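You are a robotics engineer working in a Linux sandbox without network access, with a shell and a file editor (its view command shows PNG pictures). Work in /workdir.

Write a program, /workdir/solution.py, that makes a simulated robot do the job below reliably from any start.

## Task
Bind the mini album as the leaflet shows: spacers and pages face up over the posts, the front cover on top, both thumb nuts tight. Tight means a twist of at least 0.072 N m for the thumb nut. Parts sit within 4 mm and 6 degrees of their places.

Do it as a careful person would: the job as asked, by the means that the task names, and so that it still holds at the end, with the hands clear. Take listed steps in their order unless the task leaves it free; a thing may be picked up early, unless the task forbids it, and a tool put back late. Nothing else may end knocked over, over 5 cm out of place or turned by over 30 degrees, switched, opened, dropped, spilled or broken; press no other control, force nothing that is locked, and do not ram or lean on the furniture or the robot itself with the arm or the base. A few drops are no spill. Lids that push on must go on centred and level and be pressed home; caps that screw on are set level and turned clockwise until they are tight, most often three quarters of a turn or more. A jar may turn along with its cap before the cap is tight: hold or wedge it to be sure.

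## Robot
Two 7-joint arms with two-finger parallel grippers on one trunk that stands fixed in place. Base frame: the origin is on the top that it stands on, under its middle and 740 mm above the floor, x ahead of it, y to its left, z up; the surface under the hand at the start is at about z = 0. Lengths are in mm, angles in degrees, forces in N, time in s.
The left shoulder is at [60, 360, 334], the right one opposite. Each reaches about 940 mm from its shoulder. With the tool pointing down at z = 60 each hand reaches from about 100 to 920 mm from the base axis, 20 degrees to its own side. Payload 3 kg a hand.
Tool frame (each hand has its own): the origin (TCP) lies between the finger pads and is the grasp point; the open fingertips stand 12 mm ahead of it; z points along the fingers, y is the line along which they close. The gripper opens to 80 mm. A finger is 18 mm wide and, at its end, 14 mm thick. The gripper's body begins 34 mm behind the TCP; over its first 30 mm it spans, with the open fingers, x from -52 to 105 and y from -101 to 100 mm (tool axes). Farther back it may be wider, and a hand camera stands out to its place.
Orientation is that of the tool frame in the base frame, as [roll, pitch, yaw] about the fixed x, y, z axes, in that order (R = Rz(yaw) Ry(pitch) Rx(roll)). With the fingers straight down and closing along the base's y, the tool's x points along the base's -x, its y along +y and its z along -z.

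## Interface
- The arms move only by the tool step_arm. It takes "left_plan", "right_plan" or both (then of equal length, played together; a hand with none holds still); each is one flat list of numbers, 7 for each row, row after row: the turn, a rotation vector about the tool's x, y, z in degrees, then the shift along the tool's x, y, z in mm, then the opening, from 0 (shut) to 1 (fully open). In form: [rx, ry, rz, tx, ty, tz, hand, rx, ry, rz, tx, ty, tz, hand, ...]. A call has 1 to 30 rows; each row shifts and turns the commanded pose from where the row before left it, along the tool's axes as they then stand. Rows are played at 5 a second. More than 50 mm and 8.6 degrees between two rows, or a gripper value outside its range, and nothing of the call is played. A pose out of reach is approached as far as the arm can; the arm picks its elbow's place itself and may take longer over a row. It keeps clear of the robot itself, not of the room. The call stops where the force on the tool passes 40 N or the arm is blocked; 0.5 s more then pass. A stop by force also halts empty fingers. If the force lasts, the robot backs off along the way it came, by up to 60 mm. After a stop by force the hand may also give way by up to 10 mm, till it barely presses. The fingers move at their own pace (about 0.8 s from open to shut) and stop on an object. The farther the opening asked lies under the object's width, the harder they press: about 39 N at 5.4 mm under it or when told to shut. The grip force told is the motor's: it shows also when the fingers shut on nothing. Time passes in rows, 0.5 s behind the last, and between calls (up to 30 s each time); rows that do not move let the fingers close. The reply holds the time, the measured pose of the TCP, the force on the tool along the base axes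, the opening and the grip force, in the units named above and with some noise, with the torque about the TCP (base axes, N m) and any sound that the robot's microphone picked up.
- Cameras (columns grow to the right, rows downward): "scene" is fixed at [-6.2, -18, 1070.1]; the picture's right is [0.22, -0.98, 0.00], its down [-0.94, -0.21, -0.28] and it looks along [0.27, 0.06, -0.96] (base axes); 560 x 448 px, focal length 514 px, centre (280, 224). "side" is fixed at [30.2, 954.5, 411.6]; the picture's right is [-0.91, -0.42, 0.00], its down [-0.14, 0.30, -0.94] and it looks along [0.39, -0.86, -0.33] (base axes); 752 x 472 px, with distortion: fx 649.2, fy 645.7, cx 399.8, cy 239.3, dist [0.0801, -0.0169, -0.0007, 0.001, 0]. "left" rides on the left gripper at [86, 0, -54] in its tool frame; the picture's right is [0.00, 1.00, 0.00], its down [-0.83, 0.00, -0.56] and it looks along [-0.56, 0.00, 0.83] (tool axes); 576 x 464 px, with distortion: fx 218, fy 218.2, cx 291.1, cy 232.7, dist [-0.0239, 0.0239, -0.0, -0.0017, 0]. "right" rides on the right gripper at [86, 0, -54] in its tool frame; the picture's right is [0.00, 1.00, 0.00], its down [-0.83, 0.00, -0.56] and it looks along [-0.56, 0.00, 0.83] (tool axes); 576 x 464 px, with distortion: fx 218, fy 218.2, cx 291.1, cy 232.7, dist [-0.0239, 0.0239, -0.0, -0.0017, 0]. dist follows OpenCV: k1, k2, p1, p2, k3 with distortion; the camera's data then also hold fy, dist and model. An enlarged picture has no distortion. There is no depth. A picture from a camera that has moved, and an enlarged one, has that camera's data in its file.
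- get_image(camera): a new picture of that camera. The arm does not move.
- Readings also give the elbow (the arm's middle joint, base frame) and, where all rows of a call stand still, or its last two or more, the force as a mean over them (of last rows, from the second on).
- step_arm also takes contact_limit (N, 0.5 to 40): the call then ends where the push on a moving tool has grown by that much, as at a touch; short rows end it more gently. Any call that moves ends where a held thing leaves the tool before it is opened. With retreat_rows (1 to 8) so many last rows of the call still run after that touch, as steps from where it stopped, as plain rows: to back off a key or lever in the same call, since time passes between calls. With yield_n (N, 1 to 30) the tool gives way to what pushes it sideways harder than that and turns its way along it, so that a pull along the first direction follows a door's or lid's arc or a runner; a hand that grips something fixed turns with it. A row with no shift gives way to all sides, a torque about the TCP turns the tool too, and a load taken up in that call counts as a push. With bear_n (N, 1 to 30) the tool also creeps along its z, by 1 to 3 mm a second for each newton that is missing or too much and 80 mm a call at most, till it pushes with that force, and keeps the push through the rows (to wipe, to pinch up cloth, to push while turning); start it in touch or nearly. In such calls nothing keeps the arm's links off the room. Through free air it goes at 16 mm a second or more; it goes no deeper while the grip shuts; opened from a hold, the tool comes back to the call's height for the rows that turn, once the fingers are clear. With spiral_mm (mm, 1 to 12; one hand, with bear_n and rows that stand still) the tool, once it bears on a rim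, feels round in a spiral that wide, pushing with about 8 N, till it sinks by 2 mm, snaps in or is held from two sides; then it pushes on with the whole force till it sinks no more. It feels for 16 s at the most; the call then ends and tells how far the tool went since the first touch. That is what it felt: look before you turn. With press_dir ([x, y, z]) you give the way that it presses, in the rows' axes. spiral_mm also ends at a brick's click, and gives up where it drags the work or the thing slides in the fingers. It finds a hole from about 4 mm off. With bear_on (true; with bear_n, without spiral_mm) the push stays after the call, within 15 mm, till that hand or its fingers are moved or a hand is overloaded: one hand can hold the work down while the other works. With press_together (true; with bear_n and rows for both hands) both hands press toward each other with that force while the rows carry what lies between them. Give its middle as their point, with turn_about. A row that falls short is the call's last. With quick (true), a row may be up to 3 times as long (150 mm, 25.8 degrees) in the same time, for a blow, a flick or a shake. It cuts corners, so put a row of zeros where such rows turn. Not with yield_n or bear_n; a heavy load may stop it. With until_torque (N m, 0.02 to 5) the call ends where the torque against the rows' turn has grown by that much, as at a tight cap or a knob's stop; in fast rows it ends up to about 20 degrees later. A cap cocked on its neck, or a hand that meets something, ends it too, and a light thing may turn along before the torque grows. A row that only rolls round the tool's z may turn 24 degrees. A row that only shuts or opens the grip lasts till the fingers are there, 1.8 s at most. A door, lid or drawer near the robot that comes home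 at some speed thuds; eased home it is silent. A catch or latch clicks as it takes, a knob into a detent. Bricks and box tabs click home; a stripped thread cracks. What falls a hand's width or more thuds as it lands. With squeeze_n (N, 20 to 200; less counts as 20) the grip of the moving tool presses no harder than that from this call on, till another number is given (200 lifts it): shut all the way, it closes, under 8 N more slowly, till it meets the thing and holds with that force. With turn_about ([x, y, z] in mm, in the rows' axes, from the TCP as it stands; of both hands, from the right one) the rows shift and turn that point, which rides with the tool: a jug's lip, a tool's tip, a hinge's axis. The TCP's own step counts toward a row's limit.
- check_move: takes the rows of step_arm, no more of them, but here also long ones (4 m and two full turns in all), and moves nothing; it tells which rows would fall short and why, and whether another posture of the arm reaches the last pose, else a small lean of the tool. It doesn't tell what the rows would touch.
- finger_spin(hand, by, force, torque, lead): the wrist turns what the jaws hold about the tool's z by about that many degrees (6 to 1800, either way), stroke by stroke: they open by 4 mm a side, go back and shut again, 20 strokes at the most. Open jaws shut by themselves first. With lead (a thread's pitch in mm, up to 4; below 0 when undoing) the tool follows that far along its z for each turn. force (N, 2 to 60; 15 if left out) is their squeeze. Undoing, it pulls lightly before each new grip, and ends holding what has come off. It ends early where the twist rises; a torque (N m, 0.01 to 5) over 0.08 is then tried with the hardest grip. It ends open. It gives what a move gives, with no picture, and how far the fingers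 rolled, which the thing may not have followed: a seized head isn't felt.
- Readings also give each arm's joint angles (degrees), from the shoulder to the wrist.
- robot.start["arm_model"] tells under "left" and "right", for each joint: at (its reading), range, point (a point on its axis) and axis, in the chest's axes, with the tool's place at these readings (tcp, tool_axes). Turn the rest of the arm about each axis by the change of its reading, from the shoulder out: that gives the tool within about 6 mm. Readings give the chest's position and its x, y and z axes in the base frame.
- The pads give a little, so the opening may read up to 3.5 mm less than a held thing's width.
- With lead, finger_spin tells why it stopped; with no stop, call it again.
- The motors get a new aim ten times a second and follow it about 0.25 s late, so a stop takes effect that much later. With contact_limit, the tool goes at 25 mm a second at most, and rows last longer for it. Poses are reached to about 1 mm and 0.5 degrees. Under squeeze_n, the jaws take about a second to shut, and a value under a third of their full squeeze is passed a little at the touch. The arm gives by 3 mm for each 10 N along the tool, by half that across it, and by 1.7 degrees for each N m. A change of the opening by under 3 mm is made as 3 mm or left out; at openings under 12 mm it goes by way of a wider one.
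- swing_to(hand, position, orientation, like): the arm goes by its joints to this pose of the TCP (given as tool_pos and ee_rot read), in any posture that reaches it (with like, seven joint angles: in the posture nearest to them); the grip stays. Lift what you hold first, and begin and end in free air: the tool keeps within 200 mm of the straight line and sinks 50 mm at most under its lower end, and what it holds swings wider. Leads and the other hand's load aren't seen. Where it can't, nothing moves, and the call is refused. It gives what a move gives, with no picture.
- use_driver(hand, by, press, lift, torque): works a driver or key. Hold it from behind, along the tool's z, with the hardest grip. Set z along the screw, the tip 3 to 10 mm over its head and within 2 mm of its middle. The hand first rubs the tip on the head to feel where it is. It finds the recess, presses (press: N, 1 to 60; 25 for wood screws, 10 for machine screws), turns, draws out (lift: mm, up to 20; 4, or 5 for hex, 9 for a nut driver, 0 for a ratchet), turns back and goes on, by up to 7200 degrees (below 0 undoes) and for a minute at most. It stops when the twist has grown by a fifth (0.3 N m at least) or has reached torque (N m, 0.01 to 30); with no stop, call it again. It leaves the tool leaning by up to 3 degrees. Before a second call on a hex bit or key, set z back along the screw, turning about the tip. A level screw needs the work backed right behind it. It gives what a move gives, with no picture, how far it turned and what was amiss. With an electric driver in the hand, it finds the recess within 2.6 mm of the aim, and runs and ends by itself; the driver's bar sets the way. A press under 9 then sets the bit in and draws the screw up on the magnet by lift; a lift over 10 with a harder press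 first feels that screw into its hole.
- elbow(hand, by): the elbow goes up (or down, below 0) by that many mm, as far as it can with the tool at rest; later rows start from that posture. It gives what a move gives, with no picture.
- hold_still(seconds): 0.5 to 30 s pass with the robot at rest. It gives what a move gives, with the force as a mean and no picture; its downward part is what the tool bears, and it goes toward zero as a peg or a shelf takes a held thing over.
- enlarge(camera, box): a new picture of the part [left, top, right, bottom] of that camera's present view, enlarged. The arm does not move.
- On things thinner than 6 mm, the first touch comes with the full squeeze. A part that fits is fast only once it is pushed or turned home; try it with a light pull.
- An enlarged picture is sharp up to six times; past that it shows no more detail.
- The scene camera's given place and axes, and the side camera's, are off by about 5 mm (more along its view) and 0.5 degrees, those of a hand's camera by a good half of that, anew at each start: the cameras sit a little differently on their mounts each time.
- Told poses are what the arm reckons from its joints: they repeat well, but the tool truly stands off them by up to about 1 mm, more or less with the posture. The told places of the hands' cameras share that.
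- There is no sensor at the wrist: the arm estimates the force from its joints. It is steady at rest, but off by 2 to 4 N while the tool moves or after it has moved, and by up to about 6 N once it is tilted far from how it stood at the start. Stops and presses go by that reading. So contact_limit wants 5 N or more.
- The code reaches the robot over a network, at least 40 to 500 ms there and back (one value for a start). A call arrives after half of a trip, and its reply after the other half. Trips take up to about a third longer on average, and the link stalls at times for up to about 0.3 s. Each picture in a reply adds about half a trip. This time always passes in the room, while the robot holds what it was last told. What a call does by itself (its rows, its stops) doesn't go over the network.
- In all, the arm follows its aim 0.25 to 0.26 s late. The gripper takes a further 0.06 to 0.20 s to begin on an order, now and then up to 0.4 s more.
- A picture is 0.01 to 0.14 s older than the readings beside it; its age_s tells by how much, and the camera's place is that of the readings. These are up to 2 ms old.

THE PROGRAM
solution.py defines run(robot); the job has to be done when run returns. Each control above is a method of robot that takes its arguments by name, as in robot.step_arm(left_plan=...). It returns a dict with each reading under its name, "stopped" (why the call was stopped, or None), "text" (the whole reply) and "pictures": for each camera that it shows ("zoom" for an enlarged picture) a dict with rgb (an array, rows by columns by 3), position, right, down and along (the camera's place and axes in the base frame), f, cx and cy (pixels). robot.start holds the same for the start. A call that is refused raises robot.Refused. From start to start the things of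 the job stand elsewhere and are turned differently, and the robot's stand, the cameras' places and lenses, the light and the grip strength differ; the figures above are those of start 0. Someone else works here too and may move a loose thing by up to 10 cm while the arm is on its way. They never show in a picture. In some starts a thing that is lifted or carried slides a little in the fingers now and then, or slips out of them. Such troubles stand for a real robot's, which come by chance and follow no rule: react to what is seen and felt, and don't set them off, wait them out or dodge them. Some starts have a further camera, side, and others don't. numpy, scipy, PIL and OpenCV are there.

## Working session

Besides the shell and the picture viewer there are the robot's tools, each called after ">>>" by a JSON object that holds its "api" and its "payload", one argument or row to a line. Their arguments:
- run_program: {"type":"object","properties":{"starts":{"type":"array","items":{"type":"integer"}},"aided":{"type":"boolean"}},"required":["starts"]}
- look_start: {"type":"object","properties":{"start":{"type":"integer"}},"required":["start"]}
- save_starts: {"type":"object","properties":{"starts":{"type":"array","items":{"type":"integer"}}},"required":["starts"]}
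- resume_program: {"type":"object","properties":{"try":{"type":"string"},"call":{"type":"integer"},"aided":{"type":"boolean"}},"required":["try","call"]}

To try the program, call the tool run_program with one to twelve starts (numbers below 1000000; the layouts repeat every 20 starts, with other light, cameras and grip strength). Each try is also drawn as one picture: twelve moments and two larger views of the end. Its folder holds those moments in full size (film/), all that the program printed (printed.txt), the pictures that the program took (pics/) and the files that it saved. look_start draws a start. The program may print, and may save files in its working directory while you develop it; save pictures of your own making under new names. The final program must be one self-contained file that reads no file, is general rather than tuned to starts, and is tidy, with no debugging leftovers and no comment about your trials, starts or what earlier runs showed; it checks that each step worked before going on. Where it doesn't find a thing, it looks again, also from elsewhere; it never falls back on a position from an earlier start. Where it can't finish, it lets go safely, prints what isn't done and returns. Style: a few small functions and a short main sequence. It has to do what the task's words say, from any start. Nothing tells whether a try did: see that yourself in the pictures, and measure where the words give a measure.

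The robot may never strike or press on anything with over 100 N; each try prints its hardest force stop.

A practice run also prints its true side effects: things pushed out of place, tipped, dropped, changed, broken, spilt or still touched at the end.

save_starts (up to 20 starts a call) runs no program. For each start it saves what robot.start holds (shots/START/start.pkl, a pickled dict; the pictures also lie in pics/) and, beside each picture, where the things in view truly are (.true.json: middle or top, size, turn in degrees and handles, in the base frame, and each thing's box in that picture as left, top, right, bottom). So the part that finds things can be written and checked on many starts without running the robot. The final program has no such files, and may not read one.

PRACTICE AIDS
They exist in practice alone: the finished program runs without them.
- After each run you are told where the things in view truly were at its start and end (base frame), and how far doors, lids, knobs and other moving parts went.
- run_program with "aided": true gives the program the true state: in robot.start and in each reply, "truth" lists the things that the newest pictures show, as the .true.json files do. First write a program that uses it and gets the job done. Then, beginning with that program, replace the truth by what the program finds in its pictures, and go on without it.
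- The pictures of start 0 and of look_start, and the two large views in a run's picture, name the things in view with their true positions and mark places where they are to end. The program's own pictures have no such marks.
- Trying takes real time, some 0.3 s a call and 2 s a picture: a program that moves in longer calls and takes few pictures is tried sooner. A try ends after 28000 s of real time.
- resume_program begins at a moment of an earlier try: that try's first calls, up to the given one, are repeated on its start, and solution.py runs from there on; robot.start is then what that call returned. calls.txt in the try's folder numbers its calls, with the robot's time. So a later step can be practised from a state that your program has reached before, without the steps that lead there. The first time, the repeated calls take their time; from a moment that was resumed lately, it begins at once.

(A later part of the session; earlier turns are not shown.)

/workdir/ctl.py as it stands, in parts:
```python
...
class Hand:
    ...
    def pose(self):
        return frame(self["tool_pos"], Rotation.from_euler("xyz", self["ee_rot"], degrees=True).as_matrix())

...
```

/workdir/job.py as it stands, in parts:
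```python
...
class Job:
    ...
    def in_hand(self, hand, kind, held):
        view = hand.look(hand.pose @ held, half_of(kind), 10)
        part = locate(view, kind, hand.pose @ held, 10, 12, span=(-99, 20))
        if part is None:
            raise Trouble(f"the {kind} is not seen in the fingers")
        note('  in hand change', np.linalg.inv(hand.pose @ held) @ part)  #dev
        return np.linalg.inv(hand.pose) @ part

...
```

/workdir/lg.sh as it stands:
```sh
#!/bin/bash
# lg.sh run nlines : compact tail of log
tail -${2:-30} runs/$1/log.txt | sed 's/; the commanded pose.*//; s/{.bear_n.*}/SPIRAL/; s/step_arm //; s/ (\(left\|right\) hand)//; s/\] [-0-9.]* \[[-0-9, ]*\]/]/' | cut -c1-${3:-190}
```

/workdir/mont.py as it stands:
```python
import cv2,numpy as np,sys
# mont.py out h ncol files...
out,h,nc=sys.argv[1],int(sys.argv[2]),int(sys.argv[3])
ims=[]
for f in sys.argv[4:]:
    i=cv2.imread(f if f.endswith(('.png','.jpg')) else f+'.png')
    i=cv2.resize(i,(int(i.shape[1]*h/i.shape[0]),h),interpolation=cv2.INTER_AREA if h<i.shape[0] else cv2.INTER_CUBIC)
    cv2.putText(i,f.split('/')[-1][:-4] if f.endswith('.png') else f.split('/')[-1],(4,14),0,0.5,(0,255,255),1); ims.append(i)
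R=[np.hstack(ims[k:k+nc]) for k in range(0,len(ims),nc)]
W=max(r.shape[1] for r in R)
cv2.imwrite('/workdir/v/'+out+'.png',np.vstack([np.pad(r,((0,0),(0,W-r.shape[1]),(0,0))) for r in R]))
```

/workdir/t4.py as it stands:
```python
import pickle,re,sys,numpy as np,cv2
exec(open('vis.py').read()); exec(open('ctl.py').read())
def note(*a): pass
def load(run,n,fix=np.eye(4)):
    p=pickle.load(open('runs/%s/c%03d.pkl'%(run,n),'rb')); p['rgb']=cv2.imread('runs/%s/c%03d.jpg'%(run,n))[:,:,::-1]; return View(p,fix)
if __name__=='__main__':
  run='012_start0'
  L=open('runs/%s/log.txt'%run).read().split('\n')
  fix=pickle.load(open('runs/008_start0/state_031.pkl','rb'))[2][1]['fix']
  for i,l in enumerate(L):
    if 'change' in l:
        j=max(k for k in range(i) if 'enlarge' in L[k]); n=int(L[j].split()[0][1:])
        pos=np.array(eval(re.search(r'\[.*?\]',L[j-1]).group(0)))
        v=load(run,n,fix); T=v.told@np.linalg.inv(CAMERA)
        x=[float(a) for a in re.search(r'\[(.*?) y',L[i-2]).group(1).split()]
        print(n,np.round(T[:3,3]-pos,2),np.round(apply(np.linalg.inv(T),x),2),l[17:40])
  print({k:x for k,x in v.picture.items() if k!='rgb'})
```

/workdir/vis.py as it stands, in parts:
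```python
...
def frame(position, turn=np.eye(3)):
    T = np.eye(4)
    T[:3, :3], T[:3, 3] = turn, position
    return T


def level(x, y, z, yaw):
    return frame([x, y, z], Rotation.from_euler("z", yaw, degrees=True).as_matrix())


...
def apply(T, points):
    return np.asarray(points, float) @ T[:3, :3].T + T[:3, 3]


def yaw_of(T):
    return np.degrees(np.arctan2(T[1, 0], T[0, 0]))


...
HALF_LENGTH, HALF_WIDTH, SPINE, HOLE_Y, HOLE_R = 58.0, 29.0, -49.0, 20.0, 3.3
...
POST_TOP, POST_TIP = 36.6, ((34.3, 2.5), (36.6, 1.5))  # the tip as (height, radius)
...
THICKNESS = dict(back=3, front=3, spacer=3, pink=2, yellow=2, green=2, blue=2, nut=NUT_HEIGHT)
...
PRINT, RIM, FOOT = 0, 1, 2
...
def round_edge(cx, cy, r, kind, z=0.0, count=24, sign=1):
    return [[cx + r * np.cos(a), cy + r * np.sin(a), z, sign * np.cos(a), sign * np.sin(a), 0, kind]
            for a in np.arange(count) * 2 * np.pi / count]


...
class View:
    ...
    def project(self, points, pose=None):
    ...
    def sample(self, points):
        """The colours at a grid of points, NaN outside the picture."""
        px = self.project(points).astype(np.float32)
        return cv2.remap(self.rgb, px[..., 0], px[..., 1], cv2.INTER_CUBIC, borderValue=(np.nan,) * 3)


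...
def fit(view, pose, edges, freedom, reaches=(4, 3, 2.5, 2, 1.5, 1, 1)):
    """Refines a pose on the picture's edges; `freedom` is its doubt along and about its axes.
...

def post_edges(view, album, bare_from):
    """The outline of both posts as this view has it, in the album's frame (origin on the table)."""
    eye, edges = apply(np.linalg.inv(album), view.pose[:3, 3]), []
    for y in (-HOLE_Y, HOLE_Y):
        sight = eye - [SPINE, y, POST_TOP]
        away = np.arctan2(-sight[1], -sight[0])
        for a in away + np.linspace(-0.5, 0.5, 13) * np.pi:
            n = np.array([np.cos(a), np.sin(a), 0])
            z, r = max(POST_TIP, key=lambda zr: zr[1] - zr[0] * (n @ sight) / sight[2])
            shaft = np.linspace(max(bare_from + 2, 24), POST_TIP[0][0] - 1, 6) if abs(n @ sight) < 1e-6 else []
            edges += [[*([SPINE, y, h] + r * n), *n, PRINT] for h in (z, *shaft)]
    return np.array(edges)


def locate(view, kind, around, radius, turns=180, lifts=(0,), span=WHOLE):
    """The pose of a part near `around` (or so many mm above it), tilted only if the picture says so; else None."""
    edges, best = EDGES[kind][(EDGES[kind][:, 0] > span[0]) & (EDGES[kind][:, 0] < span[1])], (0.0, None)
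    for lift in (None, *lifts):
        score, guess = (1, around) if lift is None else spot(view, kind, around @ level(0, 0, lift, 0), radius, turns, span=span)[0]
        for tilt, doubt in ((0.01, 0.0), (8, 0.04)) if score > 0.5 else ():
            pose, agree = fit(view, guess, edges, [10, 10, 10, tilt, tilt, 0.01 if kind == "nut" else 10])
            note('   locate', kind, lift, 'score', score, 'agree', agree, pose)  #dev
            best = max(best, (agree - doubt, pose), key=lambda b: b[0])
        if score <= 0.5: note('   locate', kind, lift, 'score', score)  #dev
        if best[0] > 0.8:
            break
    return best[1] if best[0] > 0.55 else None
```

```bash
cd /workdir && ./lg.sh 015_start0 12 | grep -v '^#.* R  '; echo; ./lg.sh 015_start5 11| grep -v '^#.* R  '; echo; ./lg.sh 015_start6 28 150; for s in 0 5 6; do grep -E 'underside|change \[|seated' runs/015_start$s/log.txt | sed 's/  underside/U/; s/  in hand change/\nH/; s/  seated/S/' | tr -d '\n' | sed 's/H/\nH/g'; echo; done;  python3 mont.py m 330 3 $(ls runs/015_start0/c*.jpg | tail -1) $(ls runs/015_start5/c*.jpg | tail -1) $(ls runs/015_start6/c*.jpg | tail -1)
```

```text
#148 R {'squeeze_n': 25} [359.7, 159.1, 27.9] [-0.6, 2.5, 0.0] 30.30 0.10 0.17 [42, 48, 13, 95, 19, 62, 38]
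#151 enlarge R 
   locate spacer None score 1 agree 0.35 [358.7 163.3 17.3 y-87.9 t0.0]
   locate spacer None score 1 agree 0.38 [358.9 163.3 14.9 y-87.8 t4.4]
   locate spacer 0 score 0.87 agree 0.81 [358.9 157.3 17.7 y-88.1 t0.0]
   locate spacer 0 score 0.87 agree 0.80 [358.9 157.3 17.7 y-88.1 t1.1]
  seated [5.1 -0.9 2.3 y-0.3 t0.0]
#154 elbow R {'by': 200} [350.7, -469.6, 302.5] [1.4, 1.8, 1.4] 30.30 0.00 0.09 [-5, -44, -16, 161, -12, 63, -10] right hand out of reach, approached as far as the arm can: row 1

#141 R {'contact_limit': 7} [334.8, 165.2, 29.7] [-1.6, 1.2, 0.2] 17.40 23.80 0.19 [33, 49, 25, 98, 10, 58, 47]
  underside 19.33 18.94 True
#142 R {'squeeze_n': 25} [334.8, 165.1, 29.7] [-1.7, 1.2, 0.2] 30.40 0.10 0.19 [33, 49, 25, 98, 10, 58, 47]
#145 enlarge R 
   locate spacer None score 1 agree 0.81 [334.7 164.5 14.2 y-91.4 t0.0]
   locate spacer None score 1 agree 0.86 [334.5 164.6 13.5 y-91.4 t3.4]
  seated [-0.3 1.9 -2.6 y-1.1 t3.4]

#159 L  [408.5, 544.7, 88.4] [0.4, 0.3, -0.2] 76.20 0.00 -0.04 [-34, 6, 6, 157, -3, 17, -114]
#160 L  [408.2, 545.3, 58.8] [0.2, -0.2, 0.6] 76.20 0.00 0.18 [-33, 12, 4, 156, -5, 12, -112]
#161 enlarge L 
   locate green None score 1 agree 0.63 [409.9 516.6 17.2 y-86.9 t0.0]
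   locate green None score 1 agree 0.67 [409.8 516.1 17.5 y-86.9 t1.3]
   locate green 0 score 0.96 agree 0.83 [410.0 513.5 17.4 y-86.9 t0.0]
   locate green 0 score 0.96 agree 0.85 [410.0 513.4 17.3 y-86.9 t0.1]
#162 L  [407.0, 543.4, 20.3] [-0.7, -1.0, 0.1] 76.20 0.10 -0.01 [-31, 20, 2, 154, -8, 6, -109]
  approach miss [1.48, -0.93, 1.75]
#163 L  [407.3, 542.7, 21.2] [-0.4, -0.3, -0.2] 76.20 0.00 -0.02 [-31, 20, 2, 154, -8, 6, -109]
  approach miss [1.18, -0.23, 0.85]
#164 L  [408.3, 542.5, 22.5] [-0.8, 0.3, 1.2] 76.20 0.10 0.09 [-31, 20, 2, 154, -8, 6, -108]
  approach miss [0.18, -0.03, -0.45]
#165 L {'squeeze_n': 25} [408.3, 542.5, 22.6] [-0.9, 0.1, 1.3] 57.00 22.80 0.11 [-31, 20, 2, 154, -8, 6, -108]
#166 L  [408.3, 541.9, 62.1] [-0.5, -0.7, -0.7] 57.00 22.40 -0.04 [-34, 12, 5, 156, -6, 12, -110]
#167 L  [296.2, 74.0, 76.0] [0.2, 1.2, 0.8] 57.00 22.50 0.01 [15, 8, 31, 160, -16, 15, -28]
#168 enlarge L 
   locate yellow None score 1 agree 1.00 [297.7 114.7 13.6 y-88.5 t0.0]
   locate yellow None score 1 agree 1.00 [297.8 114.7 13.7 y-88.6 t0.8]
  posts 0.92 [-0.3 0.1 0.0 y-0.5 t0.0] album [297.4 115.0 0.7 y-89.0 t0.0]
#169 L  [296.4, 144.1, 57.6] [-0.5, 0.4, -0.5] 57.00 22.20 0.07 [12, 7, 24, 168, -23, 7, -30]
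#170 enlarge L 
   locate green None score 1 agree 0.42 [295.9 112.4 49.9 y-92.9 t0.4]
   locate green None score 1 agree 0.50 [296.4 113.4 51.1 y-91.7 t4.5]
   locate green 0 score 0.78 agree 0.37 [296.2 120.1 51.4 y-91.8 t0.4]
   locate green 0 score 0.78 agree 0.48 [296.1 121.9 52.8 y-92.3 t4.9]
#171 L  [297.2, 144.3, 118.1] [-0.4, -0.4, -0.3] 57.00 22.80 -0.02 [10, -12, 38, 170, 20, 22, -60]
#172 L  [420.7, 500.3, 397.9] [0.0, -1.0, -0.6] 57.00 22.40 0.04 [-42, -32, 17, 139, 9, 73, -10]

H [-0.7 -0.2 0.4 y-0.1 t0.0]U 9.71 9.47 TrueS [-0.4 -0.0 0.2 y0.3 t0.0]
H [0.8 -0.1 0.4 y0.8 t0.0]U 10.16 9.70 TrueS [-0.6 -0.1 -0.3 y-0.0 t0.0]
H [-0.6 -0.5 0.8 y0.4 t0.0]U 30.20 14.16 FalseU 13.60 14.16 TrueS [-1.8 -1.6 0.4 y-0.7 t0.0]
H [1.5 -0.5 0.6 y0.9 t0.0]U 35.11 15.50 FalseU 13.29 15.50 TrueS [-0.7 1.1 0.0 y-0.8 t0.0]
H [-0.4 -0.4 0.1 y0.4 t0.0]U 28.56 19.22 FalseU 18.47 19.22 TrueS [5.1 -0.9 2.3 y-0.3 t0.0]

H [0.4 -0.1 -0.1 y-0.1 t0.0]U 9.87 9.31 TrueS [-0.0 1.2 0.7 y0.1 t0.0]
H [0.4 0.2 0.6 y-0.5 t0.0]U 36.58 10.37 FalseU 9.04 10.37 TrueS [-0.1 -0.1 0.1 y0.5 t0.0]
H [1.3 0.3 0.1 y-0.5 t0.0]U 13.26 14.02 TrueS [-0.3 1.7 -1.7 y-0.0 t4.2]
H [1.0 -0.7 0.1 y0.8 t0.0]U 14.98 14.87 TrueS [-1.1 -0.3 -0.1 y-0.0 t0.0]
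H [0.9 0.1 -0.2 y-0.2 t0.0]U 19.33 18.94 TrueS [-0.3 1.9 -2.6 y-1.1 t3.4]

H [-0.1 -0.6 0.7 y-0.1 t0.0]U 36.46 10.26 FalseU 9.56 10.26 TrueS [2.1 5.3 -0.3 y0.5 t0.0]
H [0.6 0.9 0.3 y-0.5 t0.6]U 10.12 10.03 TrueS [0.2 0.3 0.3 y-0.3 t0.0]
H [-0.5 -0.1 0.7 y-0.3 t0.0]U 15.16 14.70 TrueS [-0.0 0.2 -1.5 y-0.2 t5.0]
H [0.8 1.8 -0.3 y-0.2 t0.9]U 35.33 13.62 FalseU 10.91 13.62 TrueS [2.4 0.1 0.3 y-0.3 t0.0]
H [-0.1 -0.3 0.5 y0.1 t0.0]U 19.09 19.21 TrueS [-0.3 -0.4 0.3 y0.1 t0.0]
```

View /workdir/v/m.png

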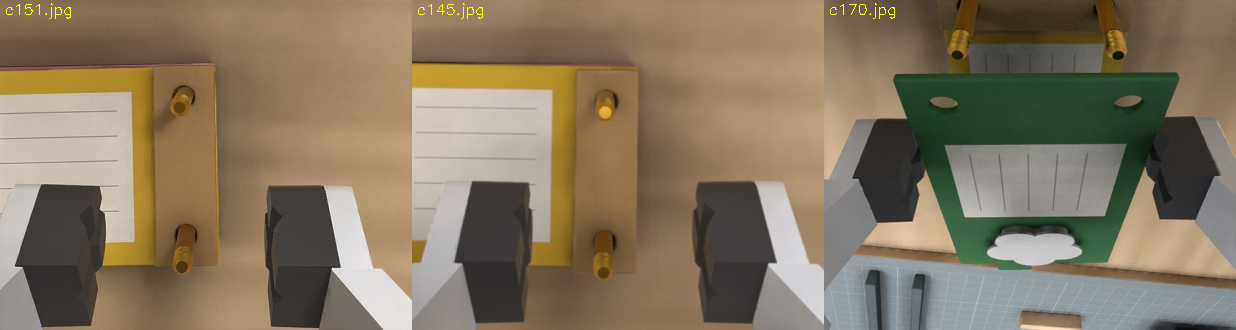

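```bash
cd /workdir && cat > t5.py <<'E'
exec(open('t4.py').read().split("if __name__")[0])
def P(l):
    m=re.findall(r'\[(\S+) (\S+) (\S+) y(\S+) t(\S+)\]',l)[-1]; return level(*map(float,m[:4]))
tiles=[]
for run in ('015_start0','015_start5','015_start6'):
    L=open('runs/%s/log.txt'%run).read().split('\n')
    import glob
    st=pickle.load(open(sorted(glob.glob('runs/%s/state*'%run))[0],'rb'))[2]
    for i,l in enumerate(L):
        if 'change [' in l and 'spacer' not in L[i-1]:
            j=max(k for k in range(i) if 'enlarge' in L[k]); n=int(L[j].split()[0][1:]); fix=st[0 if L[j].split()[2]=='L' else 1]['fix']
            k=max(k for k in range(i) if 'posts' in L[k]); album=P(L[k]); part=P(L[i-2]); kind=L[i-1].split()[1]
            v=load(run,n,fix); im=v.picture['rgb'][:,:,::-1].copy()
            for y in (-20,20):
                a=np.linspace(0,6.28,24)
                tip=v.project(apply(album,np.c_[SPINE+1.5*np.cos(a),y+1.5*np.sin(a),0*a+36.6]))
                hole=v.project(apply(part,np.c_[SPINE+3.3*np.cos(a),y+3.3*np.sin(a),0*a]))
                c=(tip.mean(0)+hole.mean(0))/2
                M=np.array([[3,0,115-3*c[0]],[0,3,190-3*c[1]]]); t=np.clip(cv2.warpAffine(im,M,(230,380),flags=cv2.INTER_CUBIC)*1.4,0,255).astype(np.uint8)
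                for q in np.r_[tip,hole]: cv2.circle(t,tuple(np.round(M@[*q,1]).astype(int)),1,(255,255,0),-1)
                tiles.append(t)
cv2.imwrite('v/m.png',np.vstack([np.hstack(tiles[:6]),np.hstack(tiles[6:12])]))
E
python3 t5.py; grep -h -B4 SPIRAL <(for s in 0 5 6; do ./lg.sh 015_start$s 900 170; done) | grep -E 'SPIRAL|contact' | sed 's/\[[-0-9., ]*\] [0-9.]* [0-9.]* [-0-9.]* \[[-0-9, ]*\]//' | cut -c1-110
```

```text
#97 R {'contact_limit': 7} [360.6, 158.9, 39.6]  stopped in row 6: the force on the tool changed by as much 
#98 R SPIRAL [358.1, 161.1, 23.0]  the right tool went since the first touch: [-2.6, 1.9, -16.4] stopped in r
#122 L {'contact_limit': 7} [360.0, 140.4, 40.7]  stopped in row 4: the force on the tool changed by as 
#123 L SPIRAL [361.3, 140.9, 19.4]  the left tool went since the first touch: [0.9, 0.6, -20.4] stopped i
#145 R {'contact_limit': 7} [360.7, 162.2, 37.9]  stopped in row 8: the force on the tool changed by as much 
#146 R SPIRAL [360.3, 159.2, 27.8]  the right tool went since the first touch: [0.0, -3.0, 0.0]
#72 R {'contact_limit': 7} [333.7, 142.7, 42.1]  stopped in row 4: the force on the tool changed by as m
#73 R SPIRAL [334.0, 142.6, 14.7]  the right tool went since the first touch: [0.2, -0.3, -26.8] stopp
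#48 R {'contact_limit': 7} [294.0, 167.0, 45.1]  stopped in row 4: the force on the tool changed by as much
#49 R SPIRAL [298.0, 167.5, 18.2]  the right tool went since the first touch: [3.4, 0.4, 0.1]
#122 L {'contact_limit': 7} [296.5, 146.1, 43.7]  stopped in row 4: the force on the tool changed by as muc
#123 L SPIRAL [297.1, 143.7, 19.3]  the left tool went since the first touch: [-0.1, -2.7, -0.1]
```

View /workdir/v/m.png

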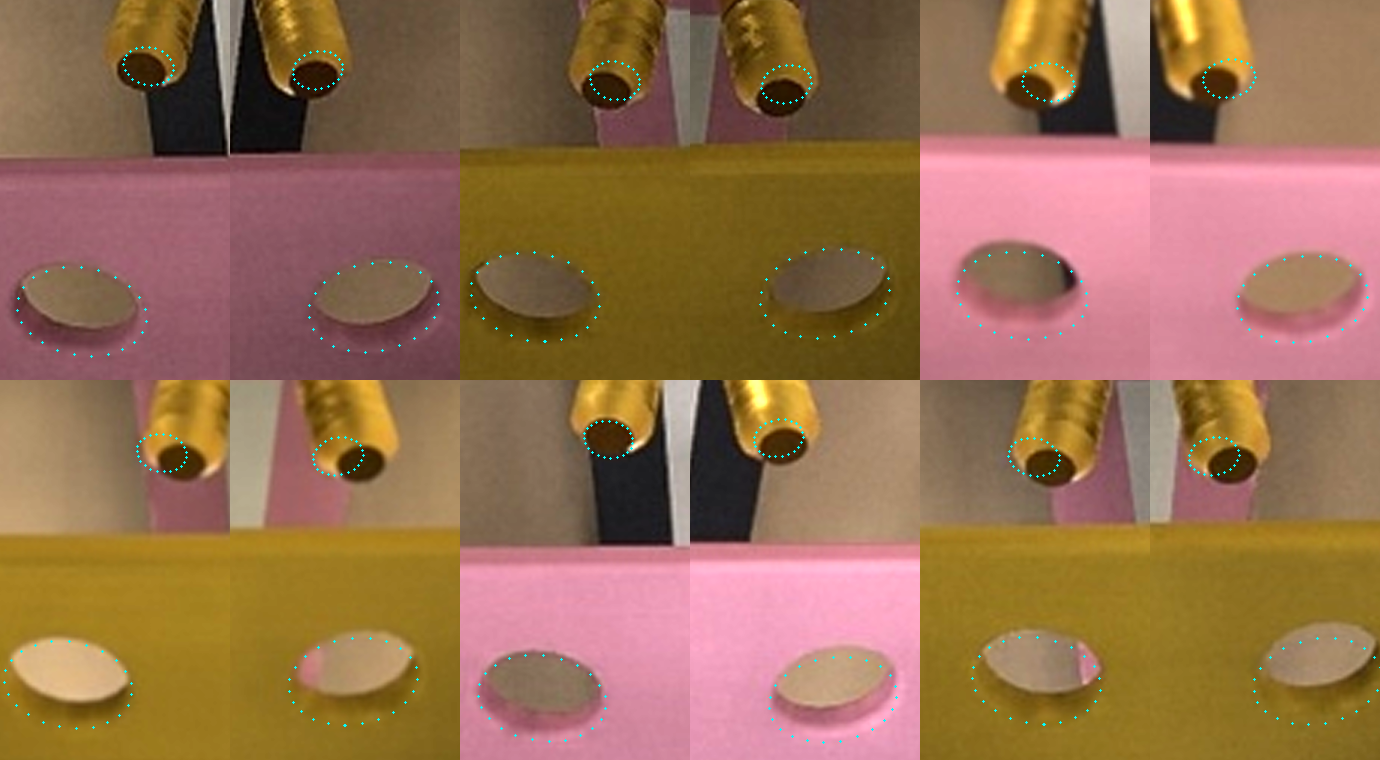

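```bash
cd /workdir && python3 - <<'E'
s=open('vis.py').read()
i=s.index('def post_edges('); j=s.index('def locate(')
s=s[:i]+'''def post_edges(view, spine, bare_from):
    """The flat tips and the outlines of both posts as this view has them; `spine` lies on the table between them."""
    eye, edges = apply(np.linalg.inv(spine), view.pose[:3, 3]), []
    for y in (-HOLE_Y, HOLE_Y):
        edges += round_edge(0, y, POST_TIP[1][1], PRINT, POST_TOP, 20)
        sight = eye - [0, y, POST_TOP]
        for a in np.arctan2(-sight[1], -sight[0]) + np.linspace(-0.5, 0.5, 13) * np.pi:
            n = np.array([np.cos(a), np.sin(a), 0])
            (z, r), (tip_z, tip_r) = POST_TIP
            if r - tip_r > (z - tip_z) * (n @ sight) / sight[2]:
                shaft = np.linspace(max(bare_from + 2, 27), z - 1, 4) if abs(n @ sight) < 1e-6 else []
                edges += [[*([0, y, h] + r * n), *n, PRINT] for h in (z, *shaft)]
    return np.array(edges)


def find_posts(view, spine, bare_from, rise=0.01):
    """Refines `spine` on the posts themselves; returns it and the share of their edges that agree."""
    edges = post_edges(view, spine, bare_from)
    shifts = np.array([(x, y, 0) for x in np.arange(-8, 9) / 4 for y in np.arange(-8, 9) / 4])
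    sides = [np.log(view.sample(apply(spine, edges[:, :3] + shifts[:, None] + d * edges[:, 3:6])).clip(1)) for d in (-0.25, 0.25)]
    contrast = np.nan_to_num(np.sqrt(np.linalg.norm(sides[0] - sides[1], axis=-1)))
    best = shifts[contrast.mean(1).argmax()]
    return fit(view, spine @ frame(best), edges, [1, 1, rise, 0.01, 0.01, 2], (0.8, 0.6, 0.5))


'''+s[j:]
open('vis.py','w').write(s)
E
cat > t6.py <<'E'
exec(open('t4.py').read().split("if __name__")[0])
import glob
def P(l):
    m=re.findall(r'\[(\S+) (\S+) (\S+) y(\S+) t(\S+)\]',l)[-1]; return level(*map(float,m[:4]))
LAY=("back","spacer","pink","spacer","yellow","spacer","green","spacer","blue","spacer","front")
def f(T): return '%5.2f %5.2f %5.2f %5.2f'%(*T[:3,3],yaw_of(T))
POST_TOP=float(sys.argv[1]); POST_TIP=((POST_TOP-float(sys.argv[2]),2.5),(POST_TOP,1.5))
for run in ('015_start0','015_start5','015_start6'):
    L=open('runs/%s/log.txt'%run).read().split('\n')
    st=pickle.load(open(sorted(glob.glob('runs/%s/state*'%run))[0],'rb'))[2]
    def pic(i):
        j=max(k for k in range(i) if 'enlarge' in L[k]); return load(run,int(L[j].split()[0][1:]),st[0 if L[j].split()[2]=='L' else 1]['fix'])
    for i,l in enumerate(L):
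        if 'change [' in l:
            c=sum('=====' in x for x in L[:i]); h=sum(THICKNESS[k] for k in LAY[:c])
            k=max(k for k in range(i) if 'posts' in L[k]); page=P(L[k-2]); top=L[k-2].split()[1]
            hz=sum(THICKNESS[q] for q in LAY[:LAY.index(top)+1])
            spine=level(*apply(page,[SPINE,0,0])[:2],page[2,3]-hz,yaw_of(page))
            a,ag=find_posts(pic(k),spine,h,0.01 if len(sys.argv)<4 else 2); out='%s %-6s hover %s (%.2f)'%(run[-1],LAY[c],f(np.linalg.inv(spine)@a),ag)
            if LAY[c]!='spacer':
                b,bg=find_posts(pic(i),a,h,2); out+='  close %s (%.2f)'%(f(np.linalg.inv(a)@b),bg)
            print(out)
E
python3 t6.py 37 2.5 z; echo;  python3 t6.py 37 2.5
```

```text
0 spacer hover -0.07 -0.09  0.10 -0.04 (0.98)
0 pink   hover -0.18 -0.12  0.43  0.14 (0.96)  close  0.15  0.09 -0.23 -0.11 (0.95)
0 spacer hover  0.25 -0.06  0.36 -0.14 (0.95)
0 yellow hover  0.15  0.07  0.69 -0.00 (0.95)  close  0.33 -0.17 -0.42 -0.14 (1.00)
0 spacer hover  0.27 -0.35  0.43 -0.44 (0.96)
5 spacer hover -0.10  0.07  0.28  0.07 (0.96)
5 pink   hover -0.35 -0.05 -0.22 -0.01 (0.93)  close  0.19 -0.67  0.42  0.10 (0.98)
5 spacer hover -0.07  0.55  0.30 -0.59 (0.96)
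5 yellow hover -0.13  0.61  0.52 -0.83 (0.96)  close  0.04  0.94 -0.28  0.25 (1.00)
5 spacer hover  0.37  0.30  0.49  0.29 (0.94)
6 spacer hover -0.07 -0.06  0.43  0.13 (0.98)
6 pink   hover -0.42  0.05 -0.04  0.04 (0.98)  close  0.20  0.10  0.26  0.06 (0.97)
6 spacer hover  0.12 -0.42  0.21 -0.50 (0.96)
6 yellow hover -0.23 -0.34  0.03 -0.49 (0.95)  close  0.28  0.59  0.10  0.06 (0.98)
6 spacer hover -0.04  0.34  0.19 -0.25 (0.93)

0 spacer hover -0.06 -0.10  0.00 -0.04 (1.00)
0 pink   hover -0.19 -0.10  0.00  0.16 (0.98)  close  0.17  0.08  0.19 -0.12 (0.95)
0 spacer hover  0.26 -0.08  0.00 -0.16 (0.96)
0 yellow hover  0.11  0.10  0.00 -0.04 (1.00)  close  0.36 -0.19  0.28 -0.13 (1.00)
0 spacer hover  0.27 -0.36  0.00 -0.47 (0.96)
5 spacer hover -0.12  0.04  0.00  0.08 (0.98)
5 pink   hover -0.34 -0.10  0.00  0.02 (0.94)  close  0.16 -0.62  0.22  0.05 (0.97)
5 spacer hover -0.06  0.52  0.00 -0.55 (0.95)
5 yellow hover -0.14  0.59  0.00 -0.79 (0.96)  close  0.10  0.94  0.18  0.22 (1.00)
5 spacer hover  0.39  0.27  0.00  0.35 (0.93)
6 spacer hover -0.06 -0.08  0.00  0.15 (0.96)
6 pink   hover -0.42  0.04 -0.00  0.03 (0.99)  close  0.20  0.12  0.21  0.07 (0.98)
6 spacer hover  0.13 -0.44  0.00 -0.50 (0.98)
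6 yellow hover -0.23 -0.34 -0.00 -0.49 (0.95)  close  0.27  0.58  0.14  0.06 (0.98)
6 spacer hover -0.03  0.32  0.00 -0.27 (0.91)
```

```bash
cd /workdir && ls && cat build.sh && wc -l *.py && cat vis.py
```

```text
_res.py
b1.py
b2.py
base.py
build.sh
col.py
ctl.py
dev.py
head.py
job.py
lg.sh
main.py
mkres.py
mont.py
old
pics
runs
shots
solution.py
start0
t1.py
t2.py
t3.py
t4.py
t5.py
t6.py
tr.py
v
vis.py
vt.py
#!/bin/bash
# build.sh [main file]  -> dev solution ;  build.sh final -> stripped
cd /workdir
if [ "$1" = final ]; then cat head.py vis.py ctl.py job.py main.py | grep -v '#dev$' > solution.py
else cat head.py vis.py dev.py ctl.py job.py ${1:-main.py} > solution.py; fi
python3 -c "import ast;ast.parse(open('solution.py').read())"
   24 _res.py
   27 b1.py
   17 b2.py
   67 base.py
   29 col.py
  156 ctl.py
   30 dev.py
    0 head.py
  236 job.py
   15 main.py
    6 mkres.py
   11 mont.py
  727 solution.py
   22 t1.py
   26 t2.py
   13 t3.py
   17 t4.py
   22 t5.py
   22 t6.py
   18 tr.py
  301 vis.py
   13 vt.py
 1799 total
import cv2
import numpy as np
from scipy.ndimage import gaussian_filter1d
from scipy.optimize import least_squares
from scipy.spatial.transform import Rotation

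# ---------------------------------------------------------------- geometry

def frame(position, turn=np.eye(3)):
    T = np.eye(4)
    T[:3, :3], T[:3, 3] = turn, position
    return T


def level(x, y, z, yaw):
    return frame([x, y, z], Rotation.from_euler("z", yaw, degrees=True).as_matrix())


def nudge(v):
    """A shift v[:3] (mm) with a turn v[3:] (rotation vector, degrees)."""
    return frame(v[:3], Rotation.from_rotvec(v[3:], degrees=True).as_matrix())


def apply(T, points):
    return np.asarray(points, float) @ T[:3, :3].T + T[:3, 3]


def yaw_of(T):
    return np.degrees(np.arctan2(T[1, 0], T[0, 0]))


def tilt_of(T):
    return np.degrees(np.arccos(np.clip(T[2, 2], -1, 1)))


def wrap(angle):
    return (angle + 180) % 360 - 180


def apart(A, B):
    return float(np.hypot(*(A[:2, 3] - B[:2, 3])))


# ---------------------------------------------------------------- the parts
# A part's frame lies in the middle of its upper face, x pointing from the holes to the free end.

HALF_LENGTH, HALF_WIDTH, SPINE, HOLE_Y, HOLE_R = 58.0, 29.0, -49.0, 20.0, 3.3
ORNAMENT_X, ORNAMENT_R, NUT_R, NUT_HEIGHT = 33.0, 16.0, 7.4, 12.0
POST_TOP, POST_TIP = 36.6, ((34.3, 2.5), (36.6, 1.5))  # the tip as (height, radius)
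WHOLE = (-99, 99)
THICKNESS = dict(back=3, front=3, spacer=3, pink=2, yellow=2, green=2, blue=2, nut=NUT_HEIGHT)

# log(R/G), log(B/G), log brightness, each with its tolerance
COLOURS = dict(
    white=((0.03, -0.04, 5.35), (0.2, 0.22, 0.55)), black=((0.0, 0.05, 3.7), (0.25, 0.3, 0.55)),
    pink=((0.42, 0.14, 5.1), (0.18, 0.22, 0.6)), yellow=((0.18, -1.2, 4.85), (0.2, 0.4, 0.6)),
    green=((-0.55, -0.42, 4.4), (0.25, 0.27, 0.7)), blue=((-0.42, 0.65, 4.3), (0.27, 0.35, 0.7)),
    red=((1.3, 0.28, 4.2), (0.45, 0.3, 0.7)), tan=((0.22, -0.45, 4.95), (0.15, 0.25, 0.6)),
    brass=((0.26, -1.15, 4.3), (0.22, 0.42, 0.7)))


def box(x0, x1, y0, y1):
    return lambda x, y: (x >= x0) & (x <= x1) & (y >= y0) & (y <= y1)


def ring(cx, cy, r0, r1):
    return lambda x, y: abs(np.hypot(x - cx, y - cy) - (r0 + r1) / 2) <= (r1 - r0) / 2


def page_patches(body, ornament):
    return [(body, box(-39, -35, -26, 26)), ("white", box(-31, 9, -20, 20)), (body, box(52, 56, -26, 26)),
            (body, box(-38, 56, 23.5, 27.5)), (body, box(-38, 56, -27.5, -23.5)), (ornament, ring(ORNAMENT_X, 0, -1, 8))]


# What each part looks like from above: (appearance, patch of its face).
PATCHES = dict(
    back=page_patches("black", "red"), pink=page_patches("pink", "red"), yellow=page_patches("yellow", "blue"),
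    green=page_patches("green", "white"), blue=page_patches("blue", "yellow"),
    front=[("red", box(-45, -40, -27, 27)), ("red", box(-56, -45, -14, 14)), ("white", box(-13, 30, -9, 9)),
           ("edge", lambda x, y: (abs(x - 8) < 44) & (abs(abs(y) - 20) < 6)), ("edge", box(37, 54, -25, 25)),
           ("edge", box(-37, -30, -25, 25))],
    spacer=[("tan", box(-7, 7, -27, 27)), ("plain", box(-6, 6, -14, 14)), ("edge", box(-10, -8, -26, 26)),
            ("edge", box(8, 10, -26, 26)), ("edge", lambda x, y: (abs(x) < 7) & (abs(abs(y) - 29) < 1.1)),
            ("edge", lambda x, y: ring(0, HOLE_Y, 2, 4)(x, abs(y)))],
    nut=[("brass", ring(0, 0, -1, 6)), ("brass", ring(0, 0, 4, 7))]
    + [("other", lambda x, y, a=a: ring(0, 0, 17, 22)(x, y) & (x * np.cos(a) + y * np.sin(a) > 12))
       for a in np.arange(4) * np.pi / 2])

PRINT, RIM, FOOT = 0, 1, 2


def line_edge(a, b, kind, z=0.0, gap=1.5):
    """Rows of point, outward normal and kind along an edge that runs anticlockwise round its face."""
    a, b = np.array(a, float), np.array(b, float)
    length = np.linalg.norm(b - a)
    d = (b - a) / length
    return [[*(a + d * s), z, d[1], -d[0], 0, kind] for s in np.linspace(gap, length - gap, int(length / 2))]


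def box_edges(x0, x1, y, kind, z=0.0):
    corners = [(x0, -y), (x1, -y), (x1, y), (x0, y)]
    return [e for i in range(4) for e in line_edge(corners[i - 1], corners[i], kind, z)]


def round_edge(cx, cy, r, kind, z=0.0, count=24, sign=1):
    return [[cx + r * np.cos(a), cy + r * np.sin(a), z, sign * np.cos(a), sign * np.sin(a), 0, kind]
            for a in np.arange(count) * 2 * np.pi / count]


def part_edges(kind):
    """The edges of a part: the rims of its walls that face away, the feet of those that are seen, and its print."""
    half, spine = (9, 0) if kind == "spacer" else (HALF_LENGTH, SPINE)
    edges = []
    for wall, z in ((RIM, 0), (FOOT, -THICKNESS[kind])):
        if kind == "nut":
            edges += round_edge(0, 0, NUT_R, wall, min(z, -0.8), 60)
            continue
        edges += box_edges(-half, half, HALF_WIDTH, wall, z)
        for y in (-HOLE_Y, HOLE_Y) if kind != "back" else ():
            edges += round_edge(spine, y, HOLE_R, wall, z, sign=-1)
    if kind == "front":
        edges += box_edges(-38, 55.1, 26.15, PRINT, 0.1)
    elif kind not in ("spacer", "nut"):
        edges += box_edges(-33.25, 11.12, 22.17, PRINT, 0.1)
    return np.array(edges)


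EDGES = {kind: part_edges(kind) for kind in THICKNESS}


# ---------------------------------------------------------------- seeing

class View:
    """A picture with the pose of its camera; `fix` corrects that pose in the camera's own axes."""

    def __init__(self, picture, fix=np.eye(4)):
        self.picture = picture
        self.told = frame(picture["position"], np.column_stack([picture[k] for k in ("right", "down", "along")]))
        self.pose = self.told @ fix
        self.rgb = cv2.GaussianBlur(picture["rgb"].astype(np.float32) + 8, (0, 0), 0.9)

    def project(self, points, pose=None):
        pose = self.pose if pose is None else pose
        p, c = (points - pose[:3, 3]) @ pose[:3, :3], self.picture
        x, y = np.moveaxis(p[..., :2] / np.maximum(p[..., 2:], 1), -1, 0)
        k1, k2, p1, p2, k3 = c.get("dist", [0] * 5)
        r = np.minimum(x * x + y * y, 4)
        g = 1 + r * (k1 + r * (k2 + r * k3))
        x, y = x * g + 2 * p1 * x * y + p2 * (r + 2 * x * x), y * g + p1 * (r + 2 * y * y) + 2 * p2 * x * y
        return np.stack([c["cx"] + c["f"] * x - 0.5, c["cy"] + c.get("fy", c["f"]) * y - 0.5], -1)

    def sample(self, points):
        """The colours at a grid of points, NaN outside the picture."""
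        px = self.project(points).astype(np.float32)
        return cv2.remap(self.rgb, px[..., 0], px[..., 1], cv2.INTER_CUBIC, borderValue=(np.nan,) * 3)


def likeness(log, colour):
    mean, spread = COLOURS[colour]
    tone = np.stack([log[..., 0] - log[..., 1], log[..., 2] - log[..., 1], log.mean(-1)], -1)
    return np.nan_to_num(1 / (1 + (((tone - mean) / spread) ** 2).sum(-1) ** 2 / 4)).astype(np.float32)


def appearance(log, name):
    if name == "other":
        return 1 - likeness(log, "brass")
    if name in ("edge", "plain"):
        slope = np.sqrt(sum((g ** 2).sum(-1) for g in np.gradient(log, axis=(0, 1))))
        edge = np.nan_to_num(np.clip(slope / 0.12 - 0.25, 0, 1)).astype(np.float32)
        return edge if name == "edge" else 1 - edge
    return likeness(log, name)


def spot(view, kind, around, radius, turns=180, cell=1.0, count=1, span=WHOLE):
    """The likeliest poses of a part in the plane of `around`, within a radius and so many degrees of it.
    `span` is the stretch of the part's length that is in view."""
    half = int((dict(nut=23, spacer=32).get(kind, 65)) / cell)
    n = int(radius / cell) + half
    x, y = np.meshgrid(*[np.arange(-n, n + 1) * cell] * 2)
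    log = np.log(view.sample(apply(around, np.stack([x, y, 0 * x], -1))).clip(1))
    maps = {name: appearance(log, name) for name, _ in PATCHES[kind]}
    kx, ky = (g[n - half:n + half + 1, n - half:n + half + 1] for g in (x, y))
    patches = [(name, patch) for name, patch in PATCHES[kind] if (patch(kx, ky) & (kx < span[1])).any()]
    turns = min(turns, dict(nut=0, spacer=90).get(kind, 180))
    best, best_turn = np.zeros_like(x), np.zeros_like(x)
    for turn in np.arange(-(turns // 4), turns // 4 + 1) * 4.0:
        c, s = np.cos(np.radians(turn)), np.sin(np.radians(turn))
        score = np.ones_like(x)
        for name, patch in patches:
            mask = (patch(c * kx + s * ky, c * ky - s * kx) & (c * kx + s * ky < span[1])).astype(np.float32)
            score *= cv2.filter2D(maps[name], -1, mask / mask.sum()).clip(1e-3)
        best_turn[score > best] = turn
        best = np.maximum(best, score)
    best = best ** (1 / len(patches)) * (np.hypot(x, y) <= radius)
    found = []
    for _ in range(count):
        i = np.unravel_index(best.argmax(), best.shape)
        found.append((float(best[i]), around @ level(x[i], y[i], 0, best_turn[i])))
        best[np.hypot(x - x[i], y - y[i]) < 0.6 * half * cell] = 0
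    return found


def trace(view, pose, edges, reach):
    """Finds the visible model edges in the picture: their points, image normals (mm per pixel) and sightings."""
    points, normals = apply(pose, edges[:, :3]), edges[:, 3:6] @ pose[:3, :3].T
    sight = view.pose[:3, 3] - points
    facing = (sight * normals).sum(1) / np.linalg.norm(sight, axis=1)
    shown = np.choose(edges[:, 6].astype(int), [True, facing < 0.08, facing > 0.08])
    edges, points, normals = edges[shown], points[shown], normals[shown]
    steps = np.linspace(-reach, reach, 41)
    colours = view.sample(points[:, None] + steps[:, None] * normals[:, None])
    slope = np.linalg.norm(np.gradient(colours, steps, axis=1), axis=-1) / colours.mean((1, 2))[:, None]
    slope = gaussian_filter1d(np.nan_to_num(slope), 1.5, axis=1)
    peaks = (slope[:, 1:-1] >= slope[:, :-2]) & (slope[:, 1:-1] >= slope[:, 2:])
    i = (peaks * (slope * np.exp(-0.5 * (steps / reach) ** 2))[:, 1:-1]).argmax(1) + 1
    a, b, c = (slope[np.arange(len(i)), i + k] for k in (-1, 0, 1))
    offset = steps[i] + np.clip((c - a) / (2 * np.maximum(2 * b - a - c, 1e-6)), -1, 1) * reach / 20
    at = view.project(points)
    along = view.project(points + np.cross(pose[:3, 2], normals)) - at
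    across = along[:, ::-1] * [1, -1]
    across /= ((view.project(points + normals) - at) * across).sum(1, keepdims=True)
    strength = np.clip(b / 0.25, 0, 1) * (b >= a) * (b >= c)
    inside = np.isfinite(colours).all((1, 2))
    return edges[inside, :3], across[inside], view.project(points + offset[:, None] * normals)[inside], strength[inside]


def fit(view, pose, edges, freedom, reaches=(4, 3, 2.5, 2, 1.5, 1, 1)):
    """Refines a pose on the picture's edges; `freedom` is its doubt along and about its axes.
    Returns the pose and the share of the edges that agree with it."""
    v, agree = np.zeros(6), 0.0
    for reach in reaches:
        points, across, seen, strength = trace(view, pose @ nudge(v), edges, reach)
        if len(points) < 0.25 * len(edges):
            return pose, 0.0

        def misses(u):
            return ((view.project(apply(pose @ nudge(u), points)) - seen) * across).sum(1)

        slopes = np.column_stack([(misses(v + 0.01 * e) - misses(v)) / 0.01 for e in np.eye(6)])
        prior = np.diag((0.3 * reach ** 2 / np.array(freedom)) ** 2)
        for scale in reach * np.array([0.8, 0.4, 0.25, 0.2]):
            miss = misses(v)
            weighted = slopes.T * strength / (1 + (miss / scale) ** 2) ** 2
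            v = v - np.linalg.solve(weighted @ slopes + prior, weighted @ miss + prior @ v)
        agree = float(np.mean((abs(misses(v)) < 0.35) * (strength > 0.4)))
    return pose @ nudge(v), agree


def camera_fix(sightings, height):
    """The correction of a hand camera's pose that makes its views of one level part agree, and the misfit (mm)."""
    corners = [[x, y, 0] for x in (-HALF_LENGTH, HALF_LENGTH) for y in (-HALF_WIDTH, HALF_WIDTH)]
    first = sightings[0][1]

    def misses(v):
        points = apply(level(v[6], v[7], height + v[9], v[8]), corners)
        out = [(view.project(points, view.told @ nudge(v[:6])) - view.project(apply(pose, corners))).ravel()
               * np.linalg.norm(pose[:3, 3] - view.pose[:3, 3]) / view.picture["f"] for view, pose in sightings]
        return np.concatenate(out + [v[:3] * 0.05, v[3:6] * 0.5, [v[9] * 0.3]])

    result = least_squares(misses, np.r_[np.zeros(6), first[:2, 3], yaw_of(first), 0])
    return nudge(result.x[:6]), float(np.abs(result.fun[:-7]).max())


def post_edges(view, spine, bare_from):
    """The flat tips and the outlines of both posts as this view has them; `spine` lies on the table between them."""
    eye, edges = apply(np.linalg.inv(spine), view.pose[:3, 3]), []
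    for y in (-HOLE_Y, HOLE_Y):
        edges += round_edge(0, y, POST_TIP[1][1], PRINT, POST_TOP, 20)
        sight = eye - [0, y, POST_TOP]
        for a in np.arctan2(-sight[1], -sight[0]) + np.linspace(-0.5, 0.5, 13) * np.pi:
            n = np.array([np.cos(a), np.sin(a), 0])
            (z, r), (tip_z, tip_r) = POST_TIP
            if r - tip_r > (z - tip_z) * (n @ sight) / sight[2]:
                shaft = np.linspace(max(bare_from + 2, 27), z - 1, 4) if abs(n @ sight) < 1e-6 else []
                edges += [[*([0, y, h] + r * n), *n, PRINT] for h in (z, *shaft)]
    return np.array(edges)


def find_posts(view, spine, bare_from, rise=0.01):
    """Refines `spine` on the posts themselves; returns it and the share of their edges that agree."""
    edges = post_edges(view, spine, bare_from)
    shifts = np.array([(x, y, 0) for x in np.arange(-8, 9) / 4 for y in np.arange(-8, 9) / 4])
    sides = [np.log(view.sample(apply(spine, edges[:, :3] + shifts[:, None] + d * edges[:, 3:6])).clip(1)) for d in (-0.25, 0.25)]
    contrast = np.nan_to_num(np.sqrt(np.linalg.norm(sides[0] - sides[1], axis=-1)))
    best = shifts[contrast.mean(1).argmax()]
    return fit(view, spine @ frame(best), edges, [1, 1, rise, 0.01, 0.01, 2], (0.8, 0.6, 0.5))


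def locate(view, kind, around, radius, turns=180, lifts=(0,), span=WHOLE):
    """The pose of a part near `around` (or so many mm above it), tilted only if the picture says so; else None."""
    edges, best = EDGES[kind][(EDGES[kind][:, 0] > span[0]) & (EDGES[kind][:, 0] < span[1])], (0.0, None)
    for lift in (None, *lifts):
        score, guess = (1, around) if lift is None else spot(view, kind, around @ level(0, 0, lift, 0), radius, turns, span=span)[0]
        for tilt, doubt in ((0.01, 0.0), (8, 0.04)) if score > 0.5 else ():
            pose, agree = fit(view, guess, edges, [10, 10, 10, tilt, tilt, 0.01 if kind == "nut" else 10])
            note('   locate', kind, lift, 'score', score, 'agree', agree, pose)  #dev
            best = max(best, (agree - doubt, pose), key=lambda b: b[0])
        if score <= 0.5: note('   locate', kind, lift, 'score', score)  #dev
        if best[0] > 0.8:
            break
    return best[1] if best[0] > 0.55 else None
```

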